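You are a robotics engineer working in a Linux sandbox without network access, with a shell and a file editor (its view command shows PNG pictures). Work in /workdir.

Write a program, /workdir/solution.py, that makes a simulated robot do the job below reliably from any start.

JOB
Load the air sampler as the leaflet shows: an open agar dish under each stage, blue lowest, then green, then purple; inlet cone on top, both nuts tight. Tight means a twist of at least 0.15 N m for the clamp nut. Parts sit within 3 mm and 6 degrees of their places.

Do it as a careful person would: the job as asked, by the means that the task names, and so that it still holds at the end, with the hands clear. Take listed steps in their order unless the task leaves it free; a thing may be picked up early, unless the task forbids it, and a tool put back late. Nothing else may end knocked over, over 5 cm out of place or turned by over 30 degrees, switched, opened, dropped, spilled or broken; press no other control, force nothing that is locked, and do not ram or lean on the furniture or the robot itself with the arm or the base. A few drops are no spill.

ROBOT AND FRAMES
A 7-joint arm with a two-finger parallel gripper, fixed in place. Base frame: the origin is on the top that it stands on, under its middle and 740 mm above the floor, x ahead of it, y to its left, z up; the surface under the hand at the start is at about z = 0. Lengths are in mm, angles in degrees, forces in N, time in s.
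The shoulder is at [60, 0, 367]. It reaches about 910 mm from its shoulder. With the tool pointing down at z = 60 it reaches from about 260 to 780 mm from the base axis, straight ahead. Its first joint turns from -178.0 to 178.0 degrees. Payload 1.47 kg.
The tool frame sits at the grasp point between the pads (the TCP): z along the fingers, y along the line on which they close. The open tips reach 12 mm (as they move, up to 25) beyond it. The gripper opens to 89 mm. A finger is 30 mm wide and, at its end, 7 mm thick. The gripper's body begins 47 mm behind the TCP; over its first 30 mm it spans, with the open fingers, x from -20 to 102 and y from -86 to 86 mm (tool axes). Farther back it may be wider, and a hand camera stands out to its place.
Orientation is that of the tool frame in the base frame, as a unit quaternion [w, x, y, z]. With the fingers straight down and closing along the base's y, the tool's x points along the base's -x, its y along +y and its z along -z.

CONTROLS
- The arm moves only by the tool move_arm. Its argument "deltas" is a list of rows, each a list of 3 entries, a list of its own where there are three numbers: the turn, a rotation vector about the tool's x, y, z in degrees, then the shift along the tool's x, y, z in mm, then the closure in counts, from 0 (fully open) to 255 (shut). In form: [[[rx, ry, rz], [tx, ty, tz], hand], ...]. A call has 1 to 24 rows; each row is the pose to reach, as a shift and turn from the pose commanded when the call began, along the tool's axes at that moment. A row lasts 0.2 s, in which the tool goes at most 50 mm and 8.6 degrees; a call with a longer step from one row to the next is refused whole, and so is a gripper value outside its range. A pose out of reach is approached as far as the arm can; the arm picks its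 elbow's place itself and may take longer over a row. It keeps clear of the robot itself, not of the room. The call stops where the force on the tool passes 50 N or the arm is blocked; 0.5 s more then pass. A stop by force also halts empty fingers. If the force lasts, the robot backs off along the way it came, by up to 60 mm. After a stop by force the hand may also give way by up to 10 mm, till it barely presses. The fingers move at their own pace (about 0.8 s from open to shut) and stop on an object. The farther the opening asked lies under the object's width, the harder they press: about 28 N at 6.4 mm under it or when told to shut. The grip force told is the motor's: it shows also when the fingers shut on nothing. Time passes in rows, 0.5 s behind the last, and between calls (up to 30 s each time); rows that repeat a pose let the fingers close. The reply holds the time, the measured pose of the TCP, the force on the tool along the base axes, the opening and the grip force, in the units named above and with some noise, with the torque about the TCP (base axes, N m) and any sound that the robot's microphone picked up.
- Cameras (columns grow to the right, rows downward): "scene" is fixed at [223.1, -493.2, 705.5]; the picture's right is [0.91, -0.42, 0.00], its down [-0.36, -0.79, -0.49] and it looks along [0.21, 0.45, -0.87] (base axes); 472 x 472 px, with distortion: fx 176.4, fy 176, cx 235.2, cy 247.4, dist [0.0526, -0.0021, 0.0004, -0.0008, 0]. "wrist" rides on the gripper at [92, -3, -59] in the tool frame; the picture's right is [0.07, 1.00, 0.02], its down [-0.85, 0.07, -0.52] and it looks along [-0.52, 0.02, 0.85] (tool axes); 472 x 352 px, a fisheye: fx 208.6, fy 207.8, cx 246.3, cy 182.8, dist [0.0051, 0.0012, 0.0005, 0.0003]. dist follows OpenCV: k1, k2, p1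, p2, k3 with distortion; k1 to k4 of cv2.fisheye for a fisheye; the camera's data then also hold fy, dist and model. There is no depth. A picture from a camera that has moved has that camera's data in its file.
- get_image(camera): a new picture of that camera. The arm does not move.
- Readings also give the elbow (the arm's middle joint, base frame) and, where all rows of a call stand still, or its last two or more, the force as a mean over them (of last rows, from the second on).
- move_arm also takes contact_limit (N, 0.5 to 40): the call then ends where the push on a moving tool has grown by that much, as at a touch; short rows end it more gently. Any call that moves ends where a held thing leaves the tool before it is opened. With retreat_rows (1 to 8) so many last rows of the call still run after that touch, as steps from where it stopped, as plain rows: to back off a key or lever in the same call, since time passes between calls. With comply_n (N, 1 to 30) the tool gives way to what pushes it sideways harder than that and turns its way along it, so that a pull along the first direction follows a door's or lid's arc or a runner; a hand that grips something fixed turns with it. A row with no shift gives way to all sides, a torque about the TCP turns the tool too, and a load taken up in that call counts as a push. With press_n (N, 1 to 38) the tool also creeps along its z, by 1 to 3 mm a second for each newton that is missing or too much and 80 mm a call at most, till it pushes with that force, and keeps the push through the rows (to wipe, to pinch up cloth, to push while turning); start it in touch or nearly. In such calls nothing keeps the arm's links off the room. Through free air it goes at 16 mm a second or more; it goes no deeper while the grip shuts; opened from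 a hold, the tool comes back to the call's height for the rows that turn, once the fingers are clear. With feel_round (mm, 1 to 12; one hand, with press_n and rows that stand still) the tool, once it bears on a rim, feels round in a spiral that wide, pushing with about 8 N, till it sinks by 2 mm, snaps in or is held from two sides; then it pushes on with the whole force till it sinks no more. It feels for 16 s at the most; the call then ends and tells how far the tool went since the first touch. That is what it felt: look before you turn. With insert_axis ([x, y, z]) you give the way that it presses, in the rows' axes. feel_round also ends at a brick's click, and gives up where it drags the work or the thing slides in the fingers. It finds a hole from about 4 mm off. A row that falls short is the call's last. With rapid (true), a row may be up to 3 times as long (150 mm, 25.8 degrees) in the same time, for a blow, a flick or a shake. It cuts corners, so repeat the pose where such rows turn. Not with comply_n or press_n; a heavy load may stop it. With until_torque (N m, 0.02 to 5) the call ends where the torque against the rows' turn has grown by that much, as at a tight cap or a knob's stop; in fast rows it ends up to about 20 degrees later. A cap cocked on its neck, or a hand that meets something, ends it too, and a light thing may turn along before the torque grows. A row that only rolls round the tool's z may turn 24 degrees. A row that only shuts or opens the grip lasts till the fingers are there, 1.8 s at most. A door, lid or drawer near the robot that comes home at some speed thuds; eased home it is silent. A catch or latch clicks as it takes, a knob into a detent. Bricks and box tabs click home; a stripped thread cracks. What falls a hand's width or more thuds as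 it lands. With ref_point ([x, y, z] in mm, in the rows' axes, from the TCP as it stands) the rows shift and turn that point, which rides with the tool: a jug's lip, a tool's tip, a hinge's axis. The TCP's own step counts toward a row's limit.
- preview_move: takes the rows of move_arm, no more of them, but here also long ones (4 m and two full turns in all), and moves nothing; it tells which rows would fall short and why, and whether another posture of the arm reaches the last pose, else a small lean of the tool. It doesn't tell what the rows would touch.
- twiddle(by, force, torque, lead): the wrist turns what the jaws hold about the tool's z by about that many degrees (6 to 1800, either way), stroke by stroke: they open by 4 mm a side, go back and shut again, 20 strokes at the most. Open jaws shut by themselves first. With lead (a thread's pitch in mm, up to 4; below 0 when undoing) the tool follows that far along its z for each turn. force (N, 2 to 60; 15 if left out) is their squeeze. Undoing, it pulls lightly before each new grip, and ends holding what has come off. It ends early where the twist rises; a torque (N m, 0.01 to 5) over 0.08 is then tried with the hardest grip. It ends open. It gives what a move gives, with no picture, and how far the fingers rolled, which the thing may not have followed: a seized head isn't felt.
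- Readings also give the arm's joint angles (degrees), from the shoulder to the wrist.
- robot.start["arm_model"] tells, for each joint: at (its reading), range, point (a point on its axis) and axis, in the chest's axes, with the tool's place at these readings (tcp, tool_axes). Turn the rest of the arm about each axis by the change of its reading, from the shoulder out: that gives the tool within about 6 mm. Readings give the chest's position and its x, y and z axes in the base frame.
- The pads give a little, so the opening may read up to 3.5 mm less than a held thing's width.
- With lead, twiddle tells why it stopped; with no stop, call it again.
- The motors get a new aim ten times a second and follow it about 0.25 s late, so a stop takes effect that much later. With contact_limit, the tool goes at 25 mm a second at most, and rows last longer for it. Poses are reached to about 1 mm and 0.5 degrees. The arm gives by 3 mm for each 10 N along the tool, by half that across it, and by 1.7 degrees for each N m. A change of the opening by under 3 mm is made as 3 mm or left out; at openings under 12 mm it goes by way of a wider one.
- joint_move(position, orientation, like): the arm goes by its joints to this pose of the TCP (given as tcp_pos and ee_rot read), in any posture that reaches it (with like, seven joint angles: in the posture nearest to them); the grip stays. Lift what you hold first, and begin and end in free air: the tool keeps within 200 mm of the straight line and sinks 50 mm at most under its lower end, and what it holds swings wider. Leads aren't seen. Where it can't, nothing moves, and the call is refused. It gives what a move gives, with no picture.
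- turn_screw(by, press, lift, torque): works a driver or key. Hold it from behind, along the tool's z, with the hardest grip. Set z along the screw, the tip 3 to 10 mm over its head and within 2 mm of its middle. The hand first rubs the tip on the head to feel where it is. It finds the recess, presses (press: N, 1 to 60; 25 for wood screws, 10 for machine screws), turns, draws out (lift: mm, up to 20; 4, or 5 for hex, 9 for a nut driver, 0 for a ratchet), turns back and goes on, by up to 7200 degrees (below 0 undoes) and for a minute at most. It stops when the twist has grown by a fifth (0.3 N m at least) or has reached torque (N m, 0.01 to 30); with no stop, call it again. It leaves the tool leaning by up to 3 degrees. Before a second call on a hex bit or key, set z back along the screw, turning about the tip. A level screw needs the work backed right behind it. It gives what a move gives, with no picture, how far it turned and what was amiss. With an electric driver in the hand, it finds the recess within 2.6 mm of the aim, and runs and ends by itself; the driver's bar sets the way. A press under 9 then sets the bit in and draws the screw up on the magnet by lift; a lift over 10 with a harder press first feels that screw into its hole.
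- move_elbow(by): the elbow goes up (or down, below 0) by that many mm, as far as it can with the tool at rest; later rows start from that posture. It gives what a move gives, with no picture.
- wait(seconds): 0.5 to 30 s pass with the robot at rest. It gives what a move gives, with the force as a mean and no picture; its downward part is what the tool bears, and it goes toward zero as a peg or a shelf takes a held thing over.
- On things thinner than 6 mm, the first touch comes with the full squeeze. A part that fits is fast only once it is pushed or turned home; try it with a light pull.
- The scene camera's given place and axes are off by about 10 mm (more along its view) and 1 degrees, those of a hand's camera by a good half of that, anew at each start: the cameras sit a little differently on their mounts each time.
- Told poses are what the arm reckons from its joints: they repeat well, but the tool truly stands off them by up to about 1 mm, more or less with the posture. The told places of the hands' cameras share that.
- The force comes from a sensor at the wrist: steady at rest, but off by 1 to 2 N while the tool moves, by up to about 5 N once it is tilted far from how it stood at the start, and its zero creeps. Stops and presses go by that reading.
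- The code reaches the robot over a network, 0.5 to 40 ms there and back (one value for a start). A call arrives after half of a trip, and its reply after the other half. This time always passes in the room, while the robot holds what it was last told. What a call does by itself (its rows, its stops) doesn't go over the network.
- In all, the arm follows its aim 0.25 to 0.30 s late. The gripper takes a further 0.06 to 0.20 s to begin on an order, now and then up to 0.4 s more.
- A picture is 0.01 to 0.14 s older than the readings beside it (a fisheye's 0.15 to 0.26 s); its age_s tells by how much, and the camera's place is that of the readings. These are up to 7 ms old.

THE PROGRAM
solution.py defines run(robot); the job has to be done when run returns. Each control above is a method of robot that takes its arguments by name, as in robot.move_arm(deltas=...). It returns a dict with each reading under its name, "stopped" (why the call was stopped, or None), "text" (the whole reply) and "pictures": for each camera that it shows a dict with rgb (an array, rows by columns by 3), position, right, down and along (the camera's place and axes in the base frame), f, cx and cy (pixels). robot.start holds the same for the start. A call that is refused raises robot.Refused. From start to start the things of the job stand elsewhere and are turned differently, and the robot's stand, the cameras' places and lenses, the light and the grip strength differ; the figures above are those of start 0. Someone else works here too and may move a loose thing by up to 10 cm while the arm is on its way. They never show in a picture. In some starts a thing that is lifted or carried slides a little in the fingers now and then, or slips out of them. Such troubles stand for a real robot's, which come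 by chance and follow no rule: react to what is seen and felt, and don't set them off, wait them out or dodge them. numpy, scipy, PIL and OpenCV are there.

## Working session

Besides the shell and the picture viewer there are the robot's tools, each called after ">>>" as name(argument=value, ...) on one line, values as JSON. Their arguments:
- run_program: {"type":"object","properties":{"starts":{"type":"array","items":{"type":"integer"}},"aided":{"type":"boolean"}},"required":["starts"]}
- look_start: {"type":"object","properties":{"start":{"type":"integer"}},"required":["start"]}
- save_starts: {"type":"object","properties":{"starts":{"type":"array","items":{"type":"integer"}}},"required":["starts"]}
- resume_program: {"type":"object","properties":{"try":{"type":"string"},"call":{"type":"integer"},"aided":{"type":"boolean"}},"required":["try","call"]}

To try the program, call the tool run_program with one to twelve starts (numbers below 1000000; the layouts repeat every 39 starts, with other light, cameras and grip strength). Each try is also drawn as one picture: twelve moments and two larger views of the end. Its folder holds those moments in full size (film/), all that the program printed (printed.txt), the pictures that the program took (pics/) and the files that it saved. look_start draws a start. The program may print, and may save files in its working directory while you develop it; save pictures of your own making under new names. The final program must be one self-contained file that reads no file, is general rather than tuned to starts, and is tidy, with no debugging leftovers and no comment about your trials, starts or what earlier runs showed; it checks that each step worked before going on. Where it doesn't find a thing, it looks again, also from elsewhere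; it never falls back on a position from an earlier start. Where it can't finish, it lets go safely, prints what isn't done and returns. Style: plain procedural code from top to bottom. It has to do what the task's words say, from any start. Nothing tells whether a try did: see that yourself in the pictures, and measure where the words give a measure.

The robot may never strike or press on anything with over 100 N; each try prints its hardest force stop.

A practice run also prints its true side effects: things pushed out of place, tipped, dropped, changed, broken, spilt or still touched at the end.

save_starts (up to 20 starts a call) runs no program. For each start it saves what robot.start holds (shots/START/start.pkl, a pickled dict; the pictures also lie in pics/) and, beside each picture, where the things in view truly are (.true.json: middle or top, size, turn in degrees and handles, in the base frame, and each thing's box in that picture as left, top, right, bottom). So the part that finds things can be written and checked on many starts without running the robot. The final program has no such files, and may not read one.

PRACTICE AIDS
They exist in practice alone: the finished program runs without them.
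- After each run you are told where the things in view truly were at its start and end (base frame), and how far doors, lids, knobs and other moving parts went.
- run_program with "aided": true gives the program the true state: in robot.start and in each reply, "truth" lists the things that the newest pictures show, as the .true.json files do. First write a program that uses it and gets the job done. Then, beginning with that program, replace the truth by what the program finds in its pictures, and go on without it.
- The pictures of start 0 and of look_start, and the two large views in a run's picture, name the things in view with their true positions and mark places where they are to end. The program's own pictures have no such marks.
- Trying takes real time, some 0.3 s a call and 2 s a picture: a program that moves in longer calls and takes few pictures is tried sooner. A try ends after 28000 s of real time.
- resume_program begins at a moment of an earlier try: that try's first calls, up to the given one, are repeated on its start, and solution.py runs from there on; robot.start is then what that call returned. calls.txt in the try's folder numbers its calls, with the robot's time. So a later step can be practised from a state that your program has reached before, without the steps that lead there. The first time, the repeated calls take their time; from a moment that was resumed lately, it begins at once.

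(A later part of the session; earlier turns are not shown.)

```bash
cd /workdir && grep -A400 "load(cone" runs/014_start4/trace.txt | sed 's/ M\[[^]]*\]//; s/  */ /g' | grep -v "recognise\|g[0-9.]*$" | awk '/STOP/{n++; if(n>5)next} /feel_down/{n=0} {print}' | cut -c1-150 | head -70
```

```text
 293 393.6 load(cone, 0, 156, 134)
 293 393.6 pick(cone@[ 464. -328.7 -0.6] y148.7 l0.0)
 306 410.7 pick -> way cost24 lean0 direct=True 
 308 411.7 see_in_hand(view59) -> True [-0.8 0.2 52.3] swing[0.2 0.1] like0.58 ERR[0.1 0.4 0.5] yaw-0.2 tilt0
 308 411.7 insert(0, 156, 134)
 311 415.2 carry() -> [354.7 41.5 133.4] y110.4 l0.0 
 313 416.2 see_in_hand(view60) -> True [-1.1 -0. 52.3] swing[0.4 0.3] like0.59 ERR[-0.5 0.6 0.9] yaw0.5 tilt0
 313 416.2 pump_in_place(view60) -> True off[-1.8, 0.07, -0.16] like0.69 ERR[ 0.3 -1.2 -0.6] yaw0.2 tilt0
 317 420.4 lower() -> 24.02 of -3 miss[0.7 0. ] F[-0.3, -0.3, 0.5] g26.9 STOP
 319 423.5 lower() -> 24.12 of -3 miss[-0.4 0. ] F[0.2, -0.2, 0.0] g27.3 STOP
 321 426.1 lower() -> 24.02 of -3 miss[-0.3 -1.1] F[-0.2, -0.2, 0.1] g26.6 STOP
 324 429.6 lower() -> 23.92 of -3 miss[0.1 1.6] F[0.3, -0.3, -0.4] g26.8 STOP
 326 432.6 lower() -> 24.22 of -3 miss[-0.7 1.3] F[-0.3, -0.4, 0.1] g26.5 STOP
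 366 480.6 feel_down() -> False (22, -3, 3) off[0.08, 0.29] [-0.35, -0.01]
 369 483.2 see_in_hand(view61) -> True [-1.5 0.2 53.3] swing[0.7 0.1] like0.50 ERR[-0.6 0.5 0.1] yaw-1.5 tilt0
 369 483.2 pump_in_place(view61) -> True off[-1.85, 0.37, -0.13] like0.71 ERR[ 0. -1.4 -0.6] yaw0.3 tilt0
 372 488.3 lower() -> 22.68 of -3 miss[ 0.5 -0.3] F[0.5, -0.1, -0.1] g27.0 STOP
 374 491.3 lower() -> 22.49 of -3 miss[-0.2 0.3] F[-0.1, -0.1, -0.2] g26.6 STOP
 377 494.6 lower() -> 23.68 of -3 miss[-0.4 -0.8] F[-0.2, -0.3, -1.2] g26.7 STOP
 380 498.2 lower() -> 23.29 of -3 miss[1.4 1.1] F[-0.2, 0.0, -0.6] g26.9 STOP
 382 501.2 lower() -> 22.78 of -3 miss[-0.6 0.4] F[0.1, -0.4, -0.6] g26.8 STOP
 414 542.3 feel_down() -> False (22, -3, 3) off[-0.79, -0.71] [0.58, 1.19]
 417 544.8 see_in_hand(view62) -> True [-0.9 0.2 53.1] swing[0.7 0.1] like0.58 ERR[-0.6 0.1 0.6] yaw0.1 tilt0
 417 544.8 pump_in_place(view62) -> True off[-0.95, 0.31, -0.38] like0.80 ERR[-0.2 -0.5 -0.6] yaw0.0 tilt0
 423 555.6 lower() -> 8.62 of -3 miss[0.3 0. ] F[-0.2, 0.0, -1.2] g26.7 STOP
 425 560.8 lower() -> 0.83 of -3 miss[-0.4 -0.2] F[-0.1, -0.3, -0.5] g26.4 STOP
 425 560.8 feel_down() -> True (22, -3, 3) off[0.14, 0.44] [-0.42, -0.17]
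 427 561.8 see_in_hand(view63) -> True [-1.1 0.3 53.2] swing[0.5 0. ] like0.62 ERR[-0.7 -0.5 1.2] yaw0.4 tilt1
 427 561.8 insert -> True 
 432 566.5 seated(cone@[354.7 41.5 133.4] y110.4 l0.0, view64) -> True off[ 0.1 0.1 0.3 0.1 -0. -0.3] like0.62 ERR[-0.4 -0.4 0.7] yaw0.0 tilt0
 432 566.5 load -> True 
 432 566.5 load(nut, 50, 156, 150)
 432 566.5 pick(nut@[390.5 223.5 -0.6] y-4.0 l0.0)
 446 583.2 pick -> way cost25 lean0 direct=True 
 448 584.2 see_in_hand(view67) -> True [-0.6 0.2 33. ] swing[-0.4 -0.1] like0.75 ERR[ 0.3 -0.3 1. ] yaw0.0 tilt0
 448 584.2 insert(50, 156, 150)
 451 587.6 carry() -> [337.3 88.3 149.4] y-84.6 l0.0 
 453 588.6 see_in_hand(view68) -> True [-0.7 0.3 33.1] swing[-0.5 -0.1] like0.79 ERR[-0.9 0.3 0.6] yaw0.0 tilt0
 453 588.6 pump_in_place(view68) -> True off[-0.28, 0.05, -0.03] like0.74 ERR[-0.2 0.2 -0.6] yaw0.4 tilt0
 456 594.6 lower() -> 0.60 of -3 miss[ 0.1 -0.4] F[-1.1, -0.4, -0.5] g27.3 STOP
 456 594.6 feel_down() -> True (6, -3, 3.0) off[0.36, 0.15] [0.11, -0.38]
 458 595.6 see_in_hand(view69) -> True [-0.6 0.2 33.2] swing[-1.1 -0.1] like0.77 ERR[-0.5 -0.1 0.9] yaw0.0 tilt0
 458 595.6 insert -> True 
 459 595.6 ! twiddle fingers rolled: 1010.0 | strokes: 7 [336.8, 88.2, 178.9] op 40.5 g 0.0
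 460 656.8 ! twiddle fingers rolled: 900.0 | strokes: 6 [337.8, 88.5, 175.5] op 40.0 g 0.0
 461 716.5 ! twiddle fingers rolled: 70.0 | strokes: 2 [337.3, 88.2, 175.3] op 38.9 g 0.0
 461 736.3 screw(5.50) -> ['5.50', '0'] 
 465 739.5 seated(nut@[337.3 88.3 143.9] y-84.6 l0.0, view70) -> True off[ 0.2 -0.1 0.1 -0.1 -0.5 0. ] like0.83 ERR[-0.7 0.1 0.1] yaw0.0 tilt0
 465 739.5 load -> True 
 465 739.5 load(nut, -50, 156, 150)
 465 739.5 pick(nut@[109. 320. -0.6] y-0.0 l0.0)
 479 755.9 pick -> way cost32 lean0 direct=True 
 481 756.9 see_in_hand(view73) -> True [-0.5 0. 32.2] swing[-0.9 -0. ] like0.60 ERR[ 0.4 -0.6 0.3] yaw-0.0 tilt0
 481 756.9 insert(-50, 156, 150)
 485 761.4 carry() -> [372.2 -5.4 149.4] y-124.6 l0.0 
 487 762.4 see_in_hand(view74) -> True [-0.7 -0. 32.4] swing[ 1. -0.1] like0.77 ERR[-1.7 1.9 -1.7] yaw-0.0 tilt1
 487 762.4 pump_in_place(view74) -> True off[-0.13, -0.04, -0.08] like0.80 ERR[-0.2 0.4 -0.6] yaw0.3 tilt0
 490 767.3 lower() -> 4.94 of -3 miss[-0.2 0.1] F[-0.3, -0.4, 0.1] g21.9 STOP
 494 771.6 lower() -> 4.94 of -3 miss[ 1.3 -0.2] F[-0.6, -0.5, 0.4] g22.0 STOP
 497 775.1 lower() -> 4.74 of -3 miss[-0.4 0.6] F[-0.7, -0.4, 0.1] g22.3 STOP
 499 778.0 lower() -> 4.84 of -3 miss[ 0.1 -1. ] F[-0.6, -0.3, -0.2] g22.1 STOP
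 503 782.5 lower() -> 4.94 of -3 miss[0.8 1. ] F[-0.6, -0.1, 0.1] g22.1 STOP
 541 829.8 feel_down() -> False (6, -3, 3.0) off[-1.41, -0.32] [-0.8, 1.26]
 544 832.6 see_in_hand(view75) -> True [-0.6 -0. 31.6] swing[ 1.2 -0.1] like0.77 ERR[-1.2 1.2 -0.7] yaw-0.0 tilt1
 544 832.6 pump_in_place(view75) -> True off[0.12, -0.03, -0.13] like0.84 ERR[-0.3 0.6 -0.6] yaw0.3 tilt0
 547 837.3 lower() -> 5.57 of -3 miss[ 0.5 -0.2] F[-0.3, -0.3, -0.3] g21.4 STOP
 549 840.2 lower() -> 5.47 of -3 miss[-0.1 0.5] F[-0.7, -0.5, -0.1] g21.8 STOP
 552 843.6 lower() -> 5.37 of -3 miss[-0.2 -0.9] F[-0.6, -0.6, 0.0] g21.1 STOP
 554 846.6 lower() -> 4.97 of -3 miss[-1.3 0.7] F[-0.3, -0.1, -0.3] g21.8 STOP
 558 850.3 lower() -> 5.27 of -3 miss[-1. 0.2] F[-0.4, -0.6, 0.2] g21.4 STOP
```

```bash
cd /workdir && ls && wc -l src/* && cat dev/build.sh && cat src/00_head* src/10_geometry*
```

```text
dev
pics
runs
shots
solution.py
src
start0
   62 src/00_head.py
  267 src/10_geometry.py
   88 src/20_motion.py
   50 src/30_camera.py
  258 src/40_vision.py
  112 src/50_knowing.py
  236 src/60_handling.py
   59 src/70_job.py
 1132 total
#!/bin/bash
# usage: build.sh [extra files appended]
cd /workdir; cat src/[0-9]*.py "$@" > solution.py
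"""Load the air sampler: a dish under each of three stages, the inlet cone on top, both nuts tight.

Lengths are in mm and angles in degrees. A pose is a 4 x 4 matrix in the base frame. A part's own frame
sits under its middle, with x along its ears (for the pump, along the line of its rods).
"""
import re

import cv2
import numpy as np
from scipy.sparse.csgraph import shortest_path
from scipy.spatial.transform import Rotation

SHOULDER = np.array([60.0, 0.0, 367.0])
UPPER_ARM = np.array([52.5, 0.0, 293.0])
FOREARM = np.array([-77.5, 0.0, 342.5])
HAND = np.array([-76.0, 0.0, 246.8])
JOINT_LOW = np.array([-171, -112, -70, 1, -75, -60, -171])
JOINT_HIGH = np.array([171, 114, 70, 176, 75, 174, 171])

# The gripper by its opening: the closure in counts, and how far the finger tips stand beyond the TCP.
OPENINGS = [0, 25.8, 36.7, 49, 58.8, 68, 88.7]
COUNTS = [255, 180, 150, 115, 85, 60, 0]
TIPS = [24.1, 24.9, 24.4, 23, 21.2, 19.2, 12]
WIDE_OPEN = OPENINGS[-1]

# Bodies as upright blocks with round corners: x, y, bottom, top, half length, half width, corner radius.
BLOCKS = {
    "dish": [(0, 0, 0, 13, 0, 0, 25)],
    "stage": [(0, 0, 0, 24, 0, 0, 30), (0, 0, 7, 17, 50, 0, 9.8)],
    "cone": [(0, 0, 0, 10, 0, 0, 30), (0, 0, 0, 17, 0, 0, 21), (0, 0, 0, 10, 50, 0, 9.8), (0, 0, 0, 50, 0, 0, 12.5)],
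    "nut": [(0, 0, 0, 16.7, 0, 0, 13.5)],
    "pump": [(0, 0, 0, 46, 75, 60, 0), (0, 0, 0, 62, 0, 0, 30), (50, 0, 0, 156, 0, 0, 3), (-50, 0, 0, 156, 0, 0, 3)],
    "leaflet": [(100, 0, 0, 11 * k, 100 - 6.2 * k + 6, 212, 0) for k in range(1, 26)] + [(400, 0, 0, 1500, 200, 2000, 0)],
    "robot": [(0, 42, 67, 100, 140, 174, 0), (0, 0, -20, 67, 0, 0, 116), (60, 0, 100, 430, 0, 0, 66),
              (-100, 175, 100, 1200, 0, 0, 45)],
}
STAND = {"kind": "robot", "pose": np.eye(4)}

# How a part is held: its width, the height of the finger tips above its foot, the height of the wall above them.
GRIPS = {"dish": (50, 5.5, 7.5), "stage": (60, 5, 19), "cone": (25, 28, 22), "nut": (27, 8, 9)}
SHAPES = {"blue": "stage", "green": "stage", "purple": "stage"}
EARED = ("stage", "cone")

# The patch that marks a thing: its height, radii that lie on it, radii that lie beside it. Without a hue it is dark.
MARKS = {"stage": (18, (28,), (14, 42)), "dish": (6, (8, 18), (31,)), "nut": (12, (8,), (21,)), "cone": (50, (5,), (14,))}
HUES = {"dish": -30, "purple": 57, "blue": 125, "green": 183}

# The middle and half extent of the area that is searched, and what stands there: how many, and the least score of a find.
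TABLE = (340, 50), (580, 780)
STOCK = {"pump": (1, 0.25), "leaflet": (1, 0.3), "blue": (1, 0.45), "green": (1, 0.45), "purple": (1, 0.45),
         "cone": (1, 0.55), "dish": (3, 0.8), "nut": (2, 0.55)}

# The parts in the order of loading: the place along the pump's x, the height at which each meets the rods
# or its seat's rim, and the height at which it comes to rest. From there a nut is screwed down onto the cone.
STACK = [("dish", 0, 62, 58), ("blue", 0, 149, 62), ("dish", 0, 86, 82), ("green", 0, 149, 86), ("dish", 0, 110, 106),
         ("purple", 0, 149, 110), ("cone", 0, 156, 134), ("nut", 50, 156, 150), ("nut", -50, 156, 150)]
THREAD = 6
TIGHT = 0.22
OVER_RODS = 176

rig = {}
things = []


# ---------------------------------------------------------------- geometry

def turn(axis, degrees):
    """Rotation matrices about x, y or z, one for each angle given."""
    a = np.radians(np.asarray(degrees, float))
    i, j, k = {"x": (1, 2, 0), "y": (2, 0, 1), "z": (0, 1, 2)}[axis]
    m = np.zeros(a.shape + (3, 3))
    m[..., i, i] = m[..., j, j] = np.cos(a)
    m[..., j, i], m[..., i, j], m[..., k, k] = np.sin(a), -np.sin(a), 1
    return m


def wrap(degrees):
    return (degrees + 180) % 360 - 180


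def length(vectors):
    return np.linalg.norm(vectors, axis=-1)


def heading(vector):
    return np.degrees(np.arctan2(vector[1], vector[0]))


def frame(position=(0, 0, 0), rotation=np.eye(3)):
    pose = np.eye(4)
    pose[:3, :3], pose[:3, 3] = rotation, position
    return pose


def upright(x, y, z, yaw=0):
    return frame((x, y, z), turn("z", yaw))


def nudge(change):
    """The pose given by a shift and a rotation vector."""
    return frame(change[:3], cv2.Rodrigues(np.radians(change[3:6]))[0])


def moved(pose, shift):
    return frame(shift) @ pose


def placed(pose, points):
    return points @ pose[:3, :3].T + pose[:3, 3]


def apart(pose, other):
    return length((pose - other)[:2, 3])


def lean(pose):
    return np.degrees(np.arccos(min(1, abs(pose[2, 2]))))


def tool_down(yaw, pitch=0):
    """Fingers down with the camera looking along yaw; pitch swings the fingers that way."""
    return turn("z", yaw) @ turn("y", 180 - pitch)


def over_table(bearing, radius, height, roll=0, pitch=0):
    """A tool pose in polar terms round the first joint, with the camera on the outer side at roll 0."""
    x, y, _ = SHOULDER + turn("z", bearing)[:, 0] * radius
    return frame((x, y, height), tool_down(bearing + 180 - roll, pitch))


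def shape(thing):
    return SHAPES.get(thing["kind"], thing["kind"])


# ---------------------------------------------------------------- the arm's postures and clearances

def arm_at(joints):
    """Elbow, wrist, TCP and tool axes for joint angles (one set or many)."""
    axes = [np.eye(3)]
    for i, axis in enumerate("zyzyzyz"):
        axes.append(axes[-1] @ turn(axis, joints[..., i] + 180 * (i == 6)))
    elbow = SHOULDER + axes[3] @ UPPER_ARM
    wrist = elbow + axes[4] @ FOREARM
    return elbow, wrist, wrist + axes[6] @ HAND, axes[7]


def postures(tool):
    """Joint angles that reach a tool pose, sampled over the last joint, the most natural first."""
    q7 = np.arange(-170.0, 171.0, 2)
    hand = tool[:3, :3] @ turn("z", 180 - q7)
    span = np.einsum("nij,ni->nj", hand, tool[:3, 3] - hand @ HAND - SHOULDER)
    a, b = length(UPPER_ARM), length(FOREARM)
    found = []
    with np.errstate(invalid="ignore"):
        q4 = np.degrees(np.arccos((length(span) ** 2 - a * a - b * b) / (2 * a * b)) + np.arccos(UPPER_ARM @ FOREARM / (a * b)))
        flat = turn("y", -q4) @ UPPER_ARM + FOREARM
        side = np.arcsin(-span[:, 1] / flat[:, 0])
        for q5 in (side, np.pi - side):
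            q6 = np.degrees(np.arctan2(flat[:, 0] * np.cos(q5), flat[:, 2]) - np.arctan2(span[:, 0], span[:, 2]))
            m = hand @ turn("y", -q6) @ turn("z", -np.degrees(q5)) @ turn("y", -q4)
            for s in (1, -1):
                shoulder = np.arctan2(s * m[:, 1, 2], s * m[:, 0, 2]), s * np.arccos(m[:, 2, 2]), np.arctan2(s * m[:, 2, 1], -s * m[:, 2, 0])
                found.append(wrap(np.column_stack([*np.degrees(shoulder), q4, np.degrees(q5), q6, q7])))
    q = np.vstack(found)
    q = q[((q > JOINT_LOW) & (q < JOINT_HIGH)).all(1)]
    return q[np.argsort(awkwardness(q))]


def awkwardness(joints):
    """How far a posture is from one with the elbow up, the wrist straight and all joints well within range."""
    near_limit = np.maximum(0, 20 - np.minimum(joints - JOINT_LOW, JOINT_HIGH - joints)).sum(-1)
    return np.abs(joints[..., 2]) + 0.6 * np.abs(joints[..., 4]) + 0.1 * np.abs(joints[..., 6]) + near_limit


def finger_tip(opening):
    return np.interp(opening, OPENINGS, TIPS)


def hand_balls(opening):
    """The hand with its camera as balls in the tool frame: x, y, z, radius."""
    tip, y = finger_tip(opening), opening / 2
    ky, kz = (np.interp(opening, [0, 26, 59, 89], knuckle) for knuckle in ([42, 54, 68, 76], [-50, -53, -62, -74]))
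    side = [(x, y + 3.5, tip - z, 4.5) for x in (-11.5, 0, 11.5) for z in (4, 11)]
    side += [(x, y + 6.5, tip - z, 8) for x in (-9, 0, 9) for z in (21, 33)]
    side += [(-5, y + 7, tip - 45, 13), (5, y + 7, tip - 45, 13), (0, (y + 9 + ky) / 2, (tip - 45 + kz) / 2, 13), (0, ky, kz, 12)]
    side += [(0, 34, -66, 24), (0, 11, -66, 24), (0, 24, -100, 33), (0, 12, -140, 41)]
    middle = [(0, 0, z, 42) for z in (-180, -215, -250)]
    middle += [(-45, 0, -97, 22), (-45, 0, -118, 22), (92, 0, -88, 27), (60, 0, -112, 11)]
    return np.vstack([side, np.array(side) * [1, -1, 1, 1], middle])


def blocks(bodies):
    """The blocks of some things, as arrays of poses and sizes."""
    rows = [(body["pose"] @ upright(x, y, (low + high) / 2), (a, b, (high - low) / 2, r))
            for body in bodies for x, y, low, high, a, b, r in BLOCKS[shape(body)]]
    return np.array([pose for pose, _ in rows]), np.array([size for _, size in rows])


def obstacles(*left_out):
    """The blocks of the robot's stand and of all known things but those left out and the one in the hand."""
    others = [t for t in things if not any(t is other for other in (*left_out, rig["held"]))]
    return blocks([STAND] + others)


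def gaps(points, radii, solid):
    """For each ball, its distance from the nearest block."""
    poses, sizes = solid
    local = np.abs(np.einsum("...i,nij->...nj", points, poses[:, :3, :3]) - np.einsum("ni,nij->nj", poses[:, :3, 3], poses[:, :3, :3]))
    beyond = local - sizes[:, :3]
    sideways = length(np.maximum(beyond[..., :2], 0)) + np.minimum(beyond[..., :2].max(-1), 0) - sizes[:, 3]
    outside = np.hypot(np.maximum(sideways, 0), np.maximum(beyond[..., 2], 0))
    return (outside + np.minimum(np.maximum(sideways, beyond[..., 2]), 0)).min(-1) - radii


def sweep_gap(tools, balls, solid):
    """The least clearance of balls that ride with the tool along straight lines between poses of one orientation."""
    ends = np.array([tool[:3, 3] for tool in tools])
    path = np.vstack([ends[:1]] + [np.linspace(a, b, 2 + int(length(b - a) / 12))[1:] for a, b in zip(ends, ends[1:])])
    return gaps(path[:, None] + balls[:, :3] @ tools[0][:3, :3].T, balls[:, 3], solid).min()


def part_balls(thing, in_hand):
    """A held part as points on its rims, in the tool frame."""
    c, s = turn("z", np.arange(0, 360, 30))[:, :2, 0].T
    rims = [np.column_stack([r * c + a * np.sign(c), r * s, 0 * c + z])
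            for _, _, low, high, a, _, r in BLOCKS[shape(thing)] for z in (low, high)]
    points = placed(in_hand, np.vstack(rims))
    return np.column_stack([points, np.zeros(len(points))])


def arm_gaps(joints, balls, solid):
    """For each posture, the least clearance of hand, load and forearm from the things and the table."""
    elbow, wrist, tcp, axes = arm_at(joints)
    forearm = np.linspace(elbow, wrist, 5, axis=1)
    points = np.concatenate([tcp[:, None] + balls[:, :3] @ axes.transpose(0, 2, 1), forearm], axis=1)
    radii = np.r_[balls[:, 3], 65, 55, 50, 45, 45]
    return np.minimum(gaps(points, radii, solid), points[..., 2] - radii - rig["table"]).min(1)


def waypoints(start, goal):
    """Postures worth passing through between two others: lifted, drawn in, or part of the way round."""
    ends = []
    for joints in (start, goal):
        _, _, tcp, axes = arm_at(joints)
        bearing = heading(tcp - SHOULDER)
        ends.append([bearing, length((tcp - SHOULDER)[:2]), tcp[2], np.clip(wrap(bearing - heading(axes[:, 0])), -160, 160)])
    tools = [moved(frame(*arm_at(joints)[2:]), (0, 0, up)) for joints in (start, goal) for up in (60, 140)]
    for bearing, radius, _, roll in np.linspace(*ends, 5):
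        tools += [over_table(bearing, r, z, roll) for r in (np.clip(radius, 290, 600), 290) for z in (140, 260, 360)]
    return [found[0] for found in map(postures, tools) if len(found)]


def plan_route(start, goal, balls, barred):
    """The shortest clear chain of postures from start to goal that uses no barred hop, or None."""
    solid = obstacles()
    nodes = np.array([start, goal] + waypoints(start, goal))
    room = arm_gaps(nodes, balls, solid)
    keep = (room > 35) | (np.arange(len(nodes)) < 2)
    nodes, room = nodes[keep], room[keep]
    tcp = arm_at(nodes)[2]
    swing = np.abs(nodes[:, None] - nodes).max(-1)
    cost = 80 + length(tcp[:, None] - tcp) + swing
    for a, b in barred:
        cost[np.ix_(np.abs(nodes - a).max(1) < 8, np.abs(nodes - b).max(1) < 8)] = np.inf
    while True:
        total, before = shortest_path(cost, indices=0, return_predecessors=True)
        if np.isinf(total[1]):
            return None
        route = [1]
        while route[0]:
            route.insert(0, before[route[0]])
        for i, j in zip(route, route[1:]):
            way = np.linspace(nodes[i], nodes[j], 3 + int(swing[i, j] / 2.5))
            along = arm_at(way)[2]
            needed = np.minimum(room[i] + 0.1 * length(along - tcp[i]), room[j] + 0.1 * length(along - tcp[j])) - 3
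            if (arm_gaps(way, balls, solid) < np.minimum(needed, 28)).any():
                cost[i, j] = np.inf
                break
        else:
            return nodes[route]


def grasp_pose(thing, yaw, pitch):
    """The tool pose that takes a part by its round wall, with the lowest corner of the pads at the grip's height."""
    width, low, wall = GRIPS[shape(thing)]
    axes = tool_down(yaw, pitch)
    corner = axes @ [15 * np.sign(pitch), 0, finger_tip(width)]
    inset = min(15 * np.cos(np.radians(pitch)), 0.4 * wall / np.tan(np.radians(abs(pitch)))) * np.sign(pitch) if pitch else 0
    return frame(thing["pose"][:3, 3] + [0, 0, low - 2 * bool(pitch)] - turn("z", yaw)[:, 0] * inset - corner, axes)


def best_descent(hover, tool, balls, solid):
    """The posture at a hover pose from which the arm goes down most easily, and how hard that is; None if it cannot."""
    low, high = postures(tool), postures(hover)[:12]
    if not len(low) or not len(high):
        return None
    strain = (np.abs(high[:, None] - low).max(-1) + awkwardness(low)).min(1) + awkwardness(high)
    strain += 20 * np.maximum(0, 8 - arm_gaps(high, balls, solid))
    return {"joints": high[strain.argmin()], "cost": strain.min() / 2, "hover": hover, "tool": tool}


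def grasps(thing):
    """The ways to take a part, the best first: each has its poses, the opening to come with and a way out."""
    width = GRIPS[shape(thing)][0]
    around, itself = obstacles(thing), blocks([thing])
    ears = heading(thing["pose"][:3, 0]) if shape(thing) in EARED else 0
    found = []
    for pitch in (0, 20, -20, 35, -35, -50):
        for twist in range(-180, 180, 10):
            askew = abs(wrap(2 * twist)) / 2 * (shape(thing) == "stage")
            if askew > 50 or pitch and any(way["cost"] < 150 for way in found):
                continue
            tool = grasp_pose(thing, ears + twist, pitch)
            hover = tool @ frame((0, 0, -75))
            openings = [opening for opening in (width + 16, width + 9) if sweep_gap([tool], hand_balls(opening), itself) > 1.5]
            if not openings or (placed(tool, hand_balls(width)[:, :3])[:, 2] - 1.3 * hand_balls(width)[:, 3]).min() < rig["table"] + 0.5:
                continue
            room, opening = max((min(sweep_gap([hover, tool], hand_balls(o), around), 16), o) for o in openings)
            way = best_descent(hover, tool, hand_balls(opening), around) if room >= 1.5 else None
            if not way:
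                continue
            load = np.vstack([hand_balls(width), part_balls(thing, np.linalg.inv(tool) @ thing["pose"])])
            back = -turn("z", ears + twist)[:, 0] * np.sign(pitch) * 90
            exits = [[moved(tool, (0, 0, 75))], [hover], [moved(tool, s) for s in ((0, 0, 12), back + (0, 0, 12), back + (0, 0, 75))]]
            exits = [out for out in exits if sweep_gap([tool] + out, load, around) > min(room, 4) - 2.5 and len(postures(out[-1]))]
            if exits:
                way["cost"] += 300 / (room + 1) + 2 * askew + (150 + abs(pitch)) * bool(pitch) + 150 * (askew > 20)
                found.append({**way, "opening": opening, "exit": exits[0], "direct": not pitch and askew <= 20})
    return sorted(found, key=lambda way: way["cost"])
```

```bash
cd /workdir && cat src/20_motion* src/30_camera* src/40_vision*
```

```text
# ---------------------------------------------------------------- moving

def call(control, **arguments):
    """Use one of the robot's controls and keep its readings; a held part goes along, unless the grip has lost it."""
    rig["reading"] = getattr(rig["robot"], control)(**arguments)
    if rig["held"]:
        rig["held"]["pose"] = tool_now() @ rig["in hand"]
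        if rig["reading"]["grasp_force"] < 5:
            rig["held"] = None
    return rig["reading"]


def tool_now():
    w, x, y, z = rig["reading"]["ee_rot"]
    return frame(rig["reading"]["tcp_pos"], Rotation.from_quat([x, y, z, w]).as_matrix())


def joints_now():
    return np.array(rig["reading"]["joint angles"], float)


def row(spin=(0, 0, 0), shift=(0, 0, 0)):
    return [[float(v) for v in spin], [float(v) for v in shift], int(round(np.interp(rig["opening"], OPENINGS, COUNTS)))]


def way_to(tool):
    """The turn and the shift, in the tool's axes, that lead to a pose."""
    change = np.linalg.inv(tool_now()) @ tool
    return Rotation.from_matrix(change[:3, :3]).as_rotvec(degrees=True), change[:3, 3]


def glide(tool, step=25, **guards):
    """Go straight to a pose in rows of the given length; tell whether nothing stopped the arm."""
    while True:
        spin, shift = way_to(tool)
        count = int(max(length(shift) / step, length(spin) / 6)) + 1
        rows = [row(spin * k / count, shift * k / count) for k in range(1, count + 1)]
        if call("move_arm", deltas=rows[:24], **guards)["stopped"]:
            return False
        if count <= 24:
            return True


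def set_jaws(opening):
    """Drive the jaws to an opening with the arm at rest, and give the opening reached."""
    rig["opening"] = opening
    return call("move_arm", deltas=[row()] * 3)["opening"]


def in_reach(tools):
    """Whether the arm can pass straight through these poses from where it is."""
    return "fall short" not in rig["robot"].preview_move(deltas=[row(*way_to(tool)) for tool in tools])["text"]


def hop(joints):
    """Go by the joints to a posture, in parts short enough to follow the planned line; tell whether it went."""
    parts = 1 + int(np.abs(joints - joints_now())[:6].max() / 70)
    for like in np.linspace(joints_now(), joints, parts + 1)[1:]:
        _, _, tcp, axes = arm_at(like)
        try:
            reply = call("joint_move", position=tcp.tolist(), like=like.tolist(),
                         orientation=np.roll(Rotation.from_matrix(axes).as_quat(), 1).tolist())
        except rig["robot"].Refused:
            return False
        if reply["stopped"]:
            return False
    return True


def travel(goal):
    """Go to a posture by a route that clears everything known; tell whether the arm got there."""
    barred = []
    for _ in range(5):
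        balls = hand_balls(rig["reading"]["opening"])
        if rig["held"]:
            balls = np.vstack([balls, part_balls(rig["held"], rig["in hand"])])
        route = plan_route(joints_now(), goal, balls, barred)
        if route is None:
            return False
        for a, b in zip(route, route[1:]):
            if not hop(b):
                barred.append((a, b))
                break
        else:
            return True
    return False


# ---------------------------------------------------------------- the wrist camera

def look():
    """Let the arm come to rest and take a picture."""
    call("wait", seconds=0.5)
    return make_view(rig["robot"].get_image(camera="wrist")["pictures"]["wrist"], tool_now(), rig["reading"]["opening"])


def make_view(picture, tool, opening):
    """A picture balanced to a grey table, with its camera's data."""
    axes = Rotation.from_matrix(np.column_stack([picture["right"], picture["down"], picture["along"]])).as_matrix()
    view = {"told": frame(picture["position"], axes), "tool": tool, "opening": opening, "lens": list(picture["dist"][:4]),
            "focus": np.array([picture["f"], picture["fy"]]), "middle": np.array([picture["cx"], picture["cy"]])}
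    rgb = np.asarray(picture["rgb"], np.float32)
    lit = (cv2.blur(rgb.max(2), (5, 5)) > 14).astype(np.uint8)
    inside = cv2.fillConvexPoly(0 * lit, cv2.convexHull(cv2.findNonZero(lit)), 1)
    view["inside"] = cv2.erode(inside, np.ones((7, 7)), borderValue=0).astype(np.float32)
    view["rgb"] = cv2.GaussianBlur(rgb / np.median(rgb[beside_hand(view) > 0], axis=0), (0, 0), 0.7)
    view["edges"] = edge_field(view["rgb"])
    return view


def beside_hand(view):
    """A mask of the pixels that the hand does not cover."""
    mask = view["inside"].copy()
    for ball in hand_balls(view["opening"]):
        centre = placed(view["tool"], ball[:3])
        if ball[2] > -100 and abs(ball[0]) < 30:
            size = 4 + 1.15 * view["focus"][0] * ball[3] / length(centre - view["told"][:3, 3])
            cv2.circle(mask, pixels(view, centre).astype(int).tolist(), int(size), 0, -1)
    return mask


def camera(view):
    """Where the camera truly was: its told pose, set right by the calibration of its mount."""
    return view["told"] @ rig["mount"]


def pixels(view, points):
    local = placed(np.linalg.inv(camera(view)), points)
    off_axis = np.hypot(local[..., 0], local[..., 1]) + 1e-9
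    angle = np.arctan2(off_axis, local[..., 2])
    radius = angle * np.polyval(view["lens"][::-1] + [1], angle * angle)
    return local[..., :2] * (radius / off_axis)[..., None] * view["focus"] + view["middle"]


def sample(image, where, how=cv2.INTER_LINEAR):
    return cv2.remap(image, where.astype(np.float32), None, how)


# ---------------------------------------------------------------- outlines, and finding and fitting them

def ring(radius, z, x=0, first=0, last=360):
    """Points along a level arc, each with its tangent."""
    count = max(10, int(radius * (last - first) / 170))
    axes = turn("z", first + (last - first) * (np.arange(count) + 0.5) / count)
    return np.hstack([axes[:, :, 0] * radius + (x, 0, z), axes[:, :, 1]])


def bar(a, b, count):
    """Points along a straight edge, each with its tangent."""
    along = np.subtract(b, a)
    return np.array([[*(a + along * (k + 0.5) / count), *(along / length(along))] for k in range(count)])


def outline(name, eye=None):
    """The edges of a shape in its own frame as they show from the eye; without one, those that show from all round."""
    edges, posts = [], []
    side = 0 if eye is None else heading(eye)
    near, far = (0, side - 88, side + 88), (0, side + 92, side + 268)
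    if name in EARED:
        low, high = (7, 17) if name == "stage" else (0, 10)
        for s in (1, -1):
            edges += [ring(3.3, high, 50 * s)] + [ring(9.75, z, 50 * s, -10 - 90 * s, 190 - 90 * s) for z in (low, high)]
            edges += [bar((31 * s, y, z), (45 * s, y, z), 5) for y in (8.8, -8.8) for z in (low, high)]
    if name == "stage":
        edges += [ring(30, 24), ring(30, 0), ring(26.1, 24, *near), ring(26.1, 24 if eye is None else 20.4, *far)]
        posts = [(0, 30, 1, 23)]
    elif name == "cone":
        edges += [ring(12.5, 50), ring(9.1, 50), ring(30, 10), ring(30, 0)]
        posts = [(0, 12.5, 26, 49)]
    elif name == "nut":
        edges, posts = [ring(13.5, 16.7), ring(2.8, 16.7), ring(13.4, 5)], [(0, 13.5, 5, 17)]
    elif name == "dish":
        edges = [ring(22.8, 10)] if eye is None else [ring(24.1, 6.1, *far), ring(22.6, 13, *near), ring(24.8, 0.9, *near)]
    elif name == "pump":
        edges, posts = [ring(30, 62), ring(26.2, 62)], [(50, 3, 66, 155), (-50, 3, 66, 155)]
        for s in (1, -1):
            edges += [bar((-70, 59.2 * s, 45.7), (70, 59.2 * s, 45.7), 24), bar((74.3 * s, -55, 45.7), (74.3 * s, 55, 45.7), 20)]
    elif name == "leaflet":
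        return np.vstack([bar((0, -210, 3), (0, 210, 3), 16)] + [bar((0, y, 3), (100, y, 179), 8) for y in (210, -210)])
    elif name == "fingers":
        return np.vstack([edge for y in (44.6, -44) for edge in (
            bar((15.2, y, 10), (-14.1, y, 10), 10), bar((-14.1, y, 8), (-14.1, y, -16), 8), bar((15.2, 1.02 * y, 10), (15.2, 1.14 * y, 10), 4))])
    if eye is None:
        return np.vstack([edge for edge in edges if edge[0, 2] >= 10])
    for x, radius, low, high in posts:
        away = np.subtract(eye, (x, 0, 0))[:2]
        if length(away) > 1.2 * radius:
            sides = heading(away) + np.degrees(np.arccos(radius / length(away))) * np.array([1, -1])
            edges += [bar(p + (x, 0, low), p + (x, 0, high), (high - low) // 3) for p in turn("z", sides)[:, :, 0] * radius]
    return np.vstack(edges)


def in_sight(view, points, solid, heights=(1, 2, 4, *range(7, 170, 6))):
    """Whether the lines from points up to the camera pass all blocks."""
    sight = camera(view)[:3, 3] - points
    shares = np.minimum(np.array(heights) / np.maximum(sight[..., 2:], 30), 0.9)
    return gaps(points[..., None, :] + sight[..., None, :] * shares[..., None], 0, solid).min(-1) > -0.1


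def past_hand(view, points):
    """Whether the lines from the camera to points pass the hand."""
    balls, eye = hand_balls(view["opening"]), camera(view)[:3, 3]
    centres, sight = placed(view["tool"], balls[:, :3]) - eye, points - eye
    shares = np.clip(sight @ centres.T / length(sight)[:, None] ** 2, 0.2, 1)
    return (length(centres - sight[:, None] * shares[..., None]) > balls[:, 3]).all(1)


def edge_field(rgb):
    """For each pixel the direction of its edge, as a doubled angle, of a length between 0 (none) and 1 (clear)."""
    shade = np.log(rgb + 0.15)
    gx, gy = cv2.Scharr(shade, -1, 1, 0, scale=1 / 32), cv2.Scharr(shade, -1, 0, 1, scale=1 / 32)
    xx, yy, xy = (cv2.transform(product, np.full((1, 3), 1 / 3)) for product in (gx * gx, gy * gy, gx * gy))
    return np.stack([xx - yy, 2 * xy]) / (xx + yy + 0.03 ** 2)


def mark_field(rgb, kind, cell):
    """For each pixel, how well it agrees with a thing's mark: its hue, or darker than what lies round it."""
    red, green, blue = cv2.split(np.log(rgb + 0.08))
    if kind in HUES:
        strength, hue = cv2.cartToPolar(red - green, blue - (red + green) / 2, angleInDegrees=True)
        return np.clip(strength / 0.25 - 0.4, 0, 1) * np.clip(3 - np.abs(wrap(hue - HUES[kind])) / 11, 0, 1)
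    size = int(21 / cell) * 2 + 1
    return np.clip((cv2.morphologyEx(green, cv2.MORPH_CLOSE, np.ones((size, size))) - green - 0.1) / 0.7, 0, 1.4)


def seen_from_above(views, weights, grid, height, feature):
    """The weighted mean over the views of a feature of their pictures, each laid onto a level plane."""
    points = np.dstack([grid, np.full(grid.shape[:2], rig["table"] + height)])
    return sum(feature(sample(view["rgb"], pixels(view, points))) * weight for view, weight in zip(views, weights))


def view_weights(views, grid, height, solid):
    """How much each view has to say on each cell of a level grid; the shares add up to nearly 1 where it is well seen."""
    points = np.dstack([grid, np.full(grid.shape[:2], rig["table"] + height)])[1::3, 1::3]
    weights = []
    for view in views:
        sight = camera(view)[:3, 3] - points
        sharpness = (400 * np.maximum(sight[..., 2], 0) / length(sight) ** 2) ** 2
        weight = sharpness * sample(beside_hand(view), pixels(view, points)) * in_sight(view, points, solid, (25, 55, 85))
        weights.append(cv2.resize(weight.astype(np.float32), grid.shape[1::-1]))
    return np.array(weights) / (sum(weights) + 0.04)


def table_grid(centre, half, cell):
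    """Cells round a point, a multiple of three of them each way."""
    steps = [cell * np.arange(-3 * (h // (3 * cell)), 3 * (h // (3 * cell))) for h in np.broadcast_to(half, 2)]
    return np.dstack(np.meshgrid(centre[0] + steps[0], centre[1] + steps[1]))


def gather(fields, offsets, factors):
    """The sum of the fields, each taken at the offsets (in cells) and times its factor there."""
    offsets = np.round(offsets).astype(int)
    edge = np.abs(offsets).max()
    rows, columns = fields[0].shape
    total = np.zeros((rows, columns), np.float32)
    for field, column in zip(fields, factors):
        field = np.pad(field, edge)
        for (x, y), factor in zip(offsets + edge, column):
            cv2.scaleAdd(field[y:y + rows, x:x + columns], float(factor), total, total)
    return total


def search(kind, views, centre, half, others, count=1):
    """The likeliest places of a kind of thing on the table round a point, clear of the others, each with its score."""
    name = SHAPES.get(kind, kind)
    cell = 4 if kind == "leaflet" else 2 if np.max(half) < 250 else 3
    grid = table_grid(centre, half, cell)
    edges = outline(name)
    solid = blocks([STAND] + [t for t in others if t["kind"] == "pump"])
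    weights = view_weights(views, grid, edges[:, 2].mean(), solid)
    views, weights = [v for v, w in zip(views, weights) if w.max() > 0.1], [w for w in weights if w.max() > 0.1]
    if not views:
        return []
    levels = [(edges[edges[:, 2] == z], seen_from_above(views, weights, grid, z, edge_field)) for z in np.unique(edges[:, 2])]
    yaws = {"stage": range(0, 180, 6), "cone": range(0, 180, 6), "pump": range(0, 180, 3), "leaflet": np.arange(-100, 100, 1.5)}
    best, best_yaw = np.full(grid.shape[:2], -1, np.float32), np.zeros(grid.shape[:2])
    for yaw in yaws.get(name, [0]):
        score = 0
        for level, field in levels:
            doubled = 2 * np.radians(heading(level[:, 3:].T) + yaw + 90)
            score += gather(field, level[:, :2] @ turn("z", -yaw)[:2, :2] / cell, np.array([np.cos(doubled), np.sin(doubled)]) / len(edges))
        best_yaw[score > best] = yaw
        best = np.maximum(best, score)
    if name in MARKS:
        height, on, beside = MARKS[name]
        field = seen_from_above(views, weights, grid, height, lambda rgb: mark_field(rgb, kind, cell))
        on, beside = (np.vstack([ring(r, 0)[:, :2] for r in radii]) / cell for radii in (on, beside))
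        mark = gather([field], on, [np.ones(len(on)) / len(on)]) - gather([field], beside, [np.ones(len(beside)) / len(beside)])
        best = (best + mark / 2) * np.clip(mark / 0.15, 0, 1)
    found, taken = [], blocks([STAND] + others)
    for _ in range(80):
        peak = np.unravel_index(best.argmax(), best.shape)
        thing = {"kind": kind, "pose": upright(*grid[peak], rig["table"], best_yaw[peak]), "score": best[peak]}
        best[length(grid - grid[peak]) < 12] = -1
        if gaps(thing["pose"][:3, 3] + (0, 0, 9), 0, taken) > 8:
            found.append(thing)
            if len(found) == count:
                break
    return found


def edge_misses(view, pose, edges, reach):
    """Look across each edge for its likeness in the picture: the miss in pixels, its rate with the pose, and a weight."""
    steps = np.vstack([np.zeros(3), np.eye(3)])[:, None] * 0.1
    spots = pixels(view, placed(pose, edges[:, :3] + steps))
    rates = (spots[1:] - spots[0]).transpose(1, 2, 0) / 0.1
    across = np.einsum("nij,nj->ni", rates, edges[:, 3:])[:, ::-1] * (1, -1)
    across /= length(across)[:, None] + 1e-9
    offsets = np.arange(-reach - 0.75, reach + 0.8, 0.25)
    profile = sample(view["rgb"], spots[0][:, None] + across[:, None] * offsets[:, None], cv2.INTER_LANCZOS4)
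    slope, offsets = length(profile[:, 4:] - profile[:, :-4]), offsets[3:-3]
    crest = (slope[:, 1:-1] >= slope[:, :-2]) & (slope[:, 1:-1] > slope[:, 2:])
    peak = (crest * slope[:, 1:-1] * np.exp(-(offsets / reach) ** 2)).argmax(1)
    each = np.arange(len(edges))
    before, top, after = (slope[each, peak + k] for k in range(3))
    misses = offsets[peak] + 0.125 * np.clip((after - before) / (2 * top - before - after + 1e-9), -1, 1)
    between = (spots[0] + across * misses[:, None])[:, None] - spots[0]
    rivals = (length(between) < 3) & (np.abs(across @ across.T) > 0.9) & (np.abs((between * across).sum(2)) < np.abs(misses)[:, None] - 0.4 * reach)
    contrast = (crest[each, peak] & ~rivals.any(1)) * top / (profile.mean((1, 2)) + 0.3)
    push = np.einsum("ni,nij->nj", across, rates)
    return misses, np.hstack([push, np.radians(np.cross(edges[:, :3], push))]), contrast ** 2 / (contrast ** 2 + 0.06 ** 2)


def visible_edges(view, thing):
    """The edges of a thing that a view shows, past itself, the other things and the hand."""
    edges = outline(shape(thing), placed(np.linalg.inv(thing["pose"]), camera(view)[:3, 3]))
    points = placed(thing["pose"], edges[:, :3])
    shown = sample(view["inside"] if thing is rig["held"] else beside_hand(view), pixels(view, points)[None])[0] > 0.9
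    shown &= in_sight(view, points, blocks([thing])) | (gaps(points, 0, blocks([thing])) < -0.8)
    near = [t for t in things if t is not thing and t["kind"] != "leaflet" and apart(t["pose"], thing["pose"]) < 220]
    return edges[shown][in_sight(view, points[shown], blocks([STAND] + near)) & past_hand(view, points[shown])]


def likeness(thing, view):
    """How well the picture's edges follow the outline of a thing, from about 0 (not at all) to 1."""
    edges = visible_edges(view, thing)
    if len(edges) < 8:
        return 0.0
    spots = pixels(view, placed(thing["pose"], edges[:, :3]))
    doubled = 2 * np.radians(heading((pixels(view, placed(thing["pose"], edges[:, :3] + edges[:, 3:] / 10)) - spots).T) + 90)
    field = np.array([sample(part, spots[None])[0] for part in view["edges"]])
    return (field * [np.cos(doubled), np.sin(doubled)]).sum() / (len(edges) + 4)


def twist_map(pose):
    """Turns a small shift and turn given in one frame into the same in another, in which the first has this pose."""
    axes, lever = pose[:3, :3], np.radians(np.cross(pose[:3, 3], pose[:3, :3].T).T)
    return np.block([[axes, lever], [np.zeros((3, 3)), axes]])


def fit(bodies, views, spread=(9, 9, 0.05, 0.01, 0.01, 9), reaches=(5, 4, 3, 2, 2, 1.5, 1.5, 1.5), pivot=np.eye(4), calibrate=False):
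    """Shift and turn things till their outlines lie on the pictures' edges.

    The spread tells how far they may be off along and about the axes of the pivot, a pose in their own frames.
    With calibrate, the camera's mount and the table's height are set right along with them.
    """
    sightings = [(i, j, visible_edges(view, thing)) for i, thing in enumerate(bodies) for j, view in enumerate(views)
                 if apart(view["told"], thing["pose"]) < 150 + view["told"][2, 3]]
    sightings = [sighting for sighting in sightings if len(sighting[2]) > 8]
    sigma = np.r_[np.array([5, 5, 8, 0.6, 0.6, 0.6, 10]) * (1 if calibrate else 1e-4), np.tile(spread, len(bodies)),
                  np.tile([0.3, 0.3, 0.3, 0.05, 0.05, 0.05], len(views)) * (1 if len(views) > 1 else 1e-3)]
    total = np.zeros(len(sigma))
    for reach in reaches:
        normal, pull = np.diag(sigma ** -2.0), -total / sigma ** 2
        for i, j, edges in sightings + [(None, j, outline("fingers")) for j in range(len(views)) if calibrate]:
            pose = views[j]["tool"] if i is None else bodies[i]["pose"]
            by_camera = -twist_map(np.linalg.inv(pose) @ camera(views[j]))
            share = np.zeros((6, len(sigma)))
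            share[:, :6] = by_camera
            if i is not None:
                sway = slice(7 + 6 * (len(bodies) + j), 13 + 6 * (len(bodies) + j))
                share[:3, 6], share[:, 7 + 6 * i:13 + 6 * i], share[:, sway] = pose[2, :3], twist_map(pivot), by_camera
                pose = pose @ nudge(by_camera @ total[sway])
            misses, rates, weights = edge_misses(views[j], pose, edges, reach)
            rates, weights = rates @ share, 2 * weights / (1 + (3 * misses / reach) ** 2)
            normal += rates.T @ (rates * weights[:, None])
            pull += rates.T @ (misses * weights)
        step = np.linalg.solve(normal, pull)
        total += step
        rig["mount"], rig["table"] = rig["mount"] @ nudge(step), rig["table"] + step[6]
        for i, thing in enumerate(bodies):
            thing["pose"] = moved(thing["pose"], (0, 0, step[6])) @ pivot @ nudge(step[7 + 6 * i:]) @ np.linalg.inv(pivot)


def calibrate_on_fingers(views):
    """Find how the camera sits on its mount from the open fingers, which stand dark in every picture."""
    view, shade = views[0], np.mean([view["rgb"].mean(2) for view in views], axis=0)
    edge = outline("fingers")[:, :3]
    inward = np.column_stack([0 * edge[:, 0], 2 * np.sign(edge[:, 1]), -2 * (edge[:, 0] > 15)])
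    shifts = np.mgrid[-15:16:1.5, -15:16:1.5, -27:28:3].reshape(3, -1).T
    outer, inner = (sample(shade, pixels(view, placed(view["tool"], edge + side) - shifts[:, None] @ camera(view)[:3, :3].T))
                    for side in (-inward, inward))
    rig["mount"] = rig["mount"] @ frame(shifts[np.log((outer + 0.1) / (inner + 0.1)).mean(1).argmax()])
    fit([], views, calibrate=True)
```

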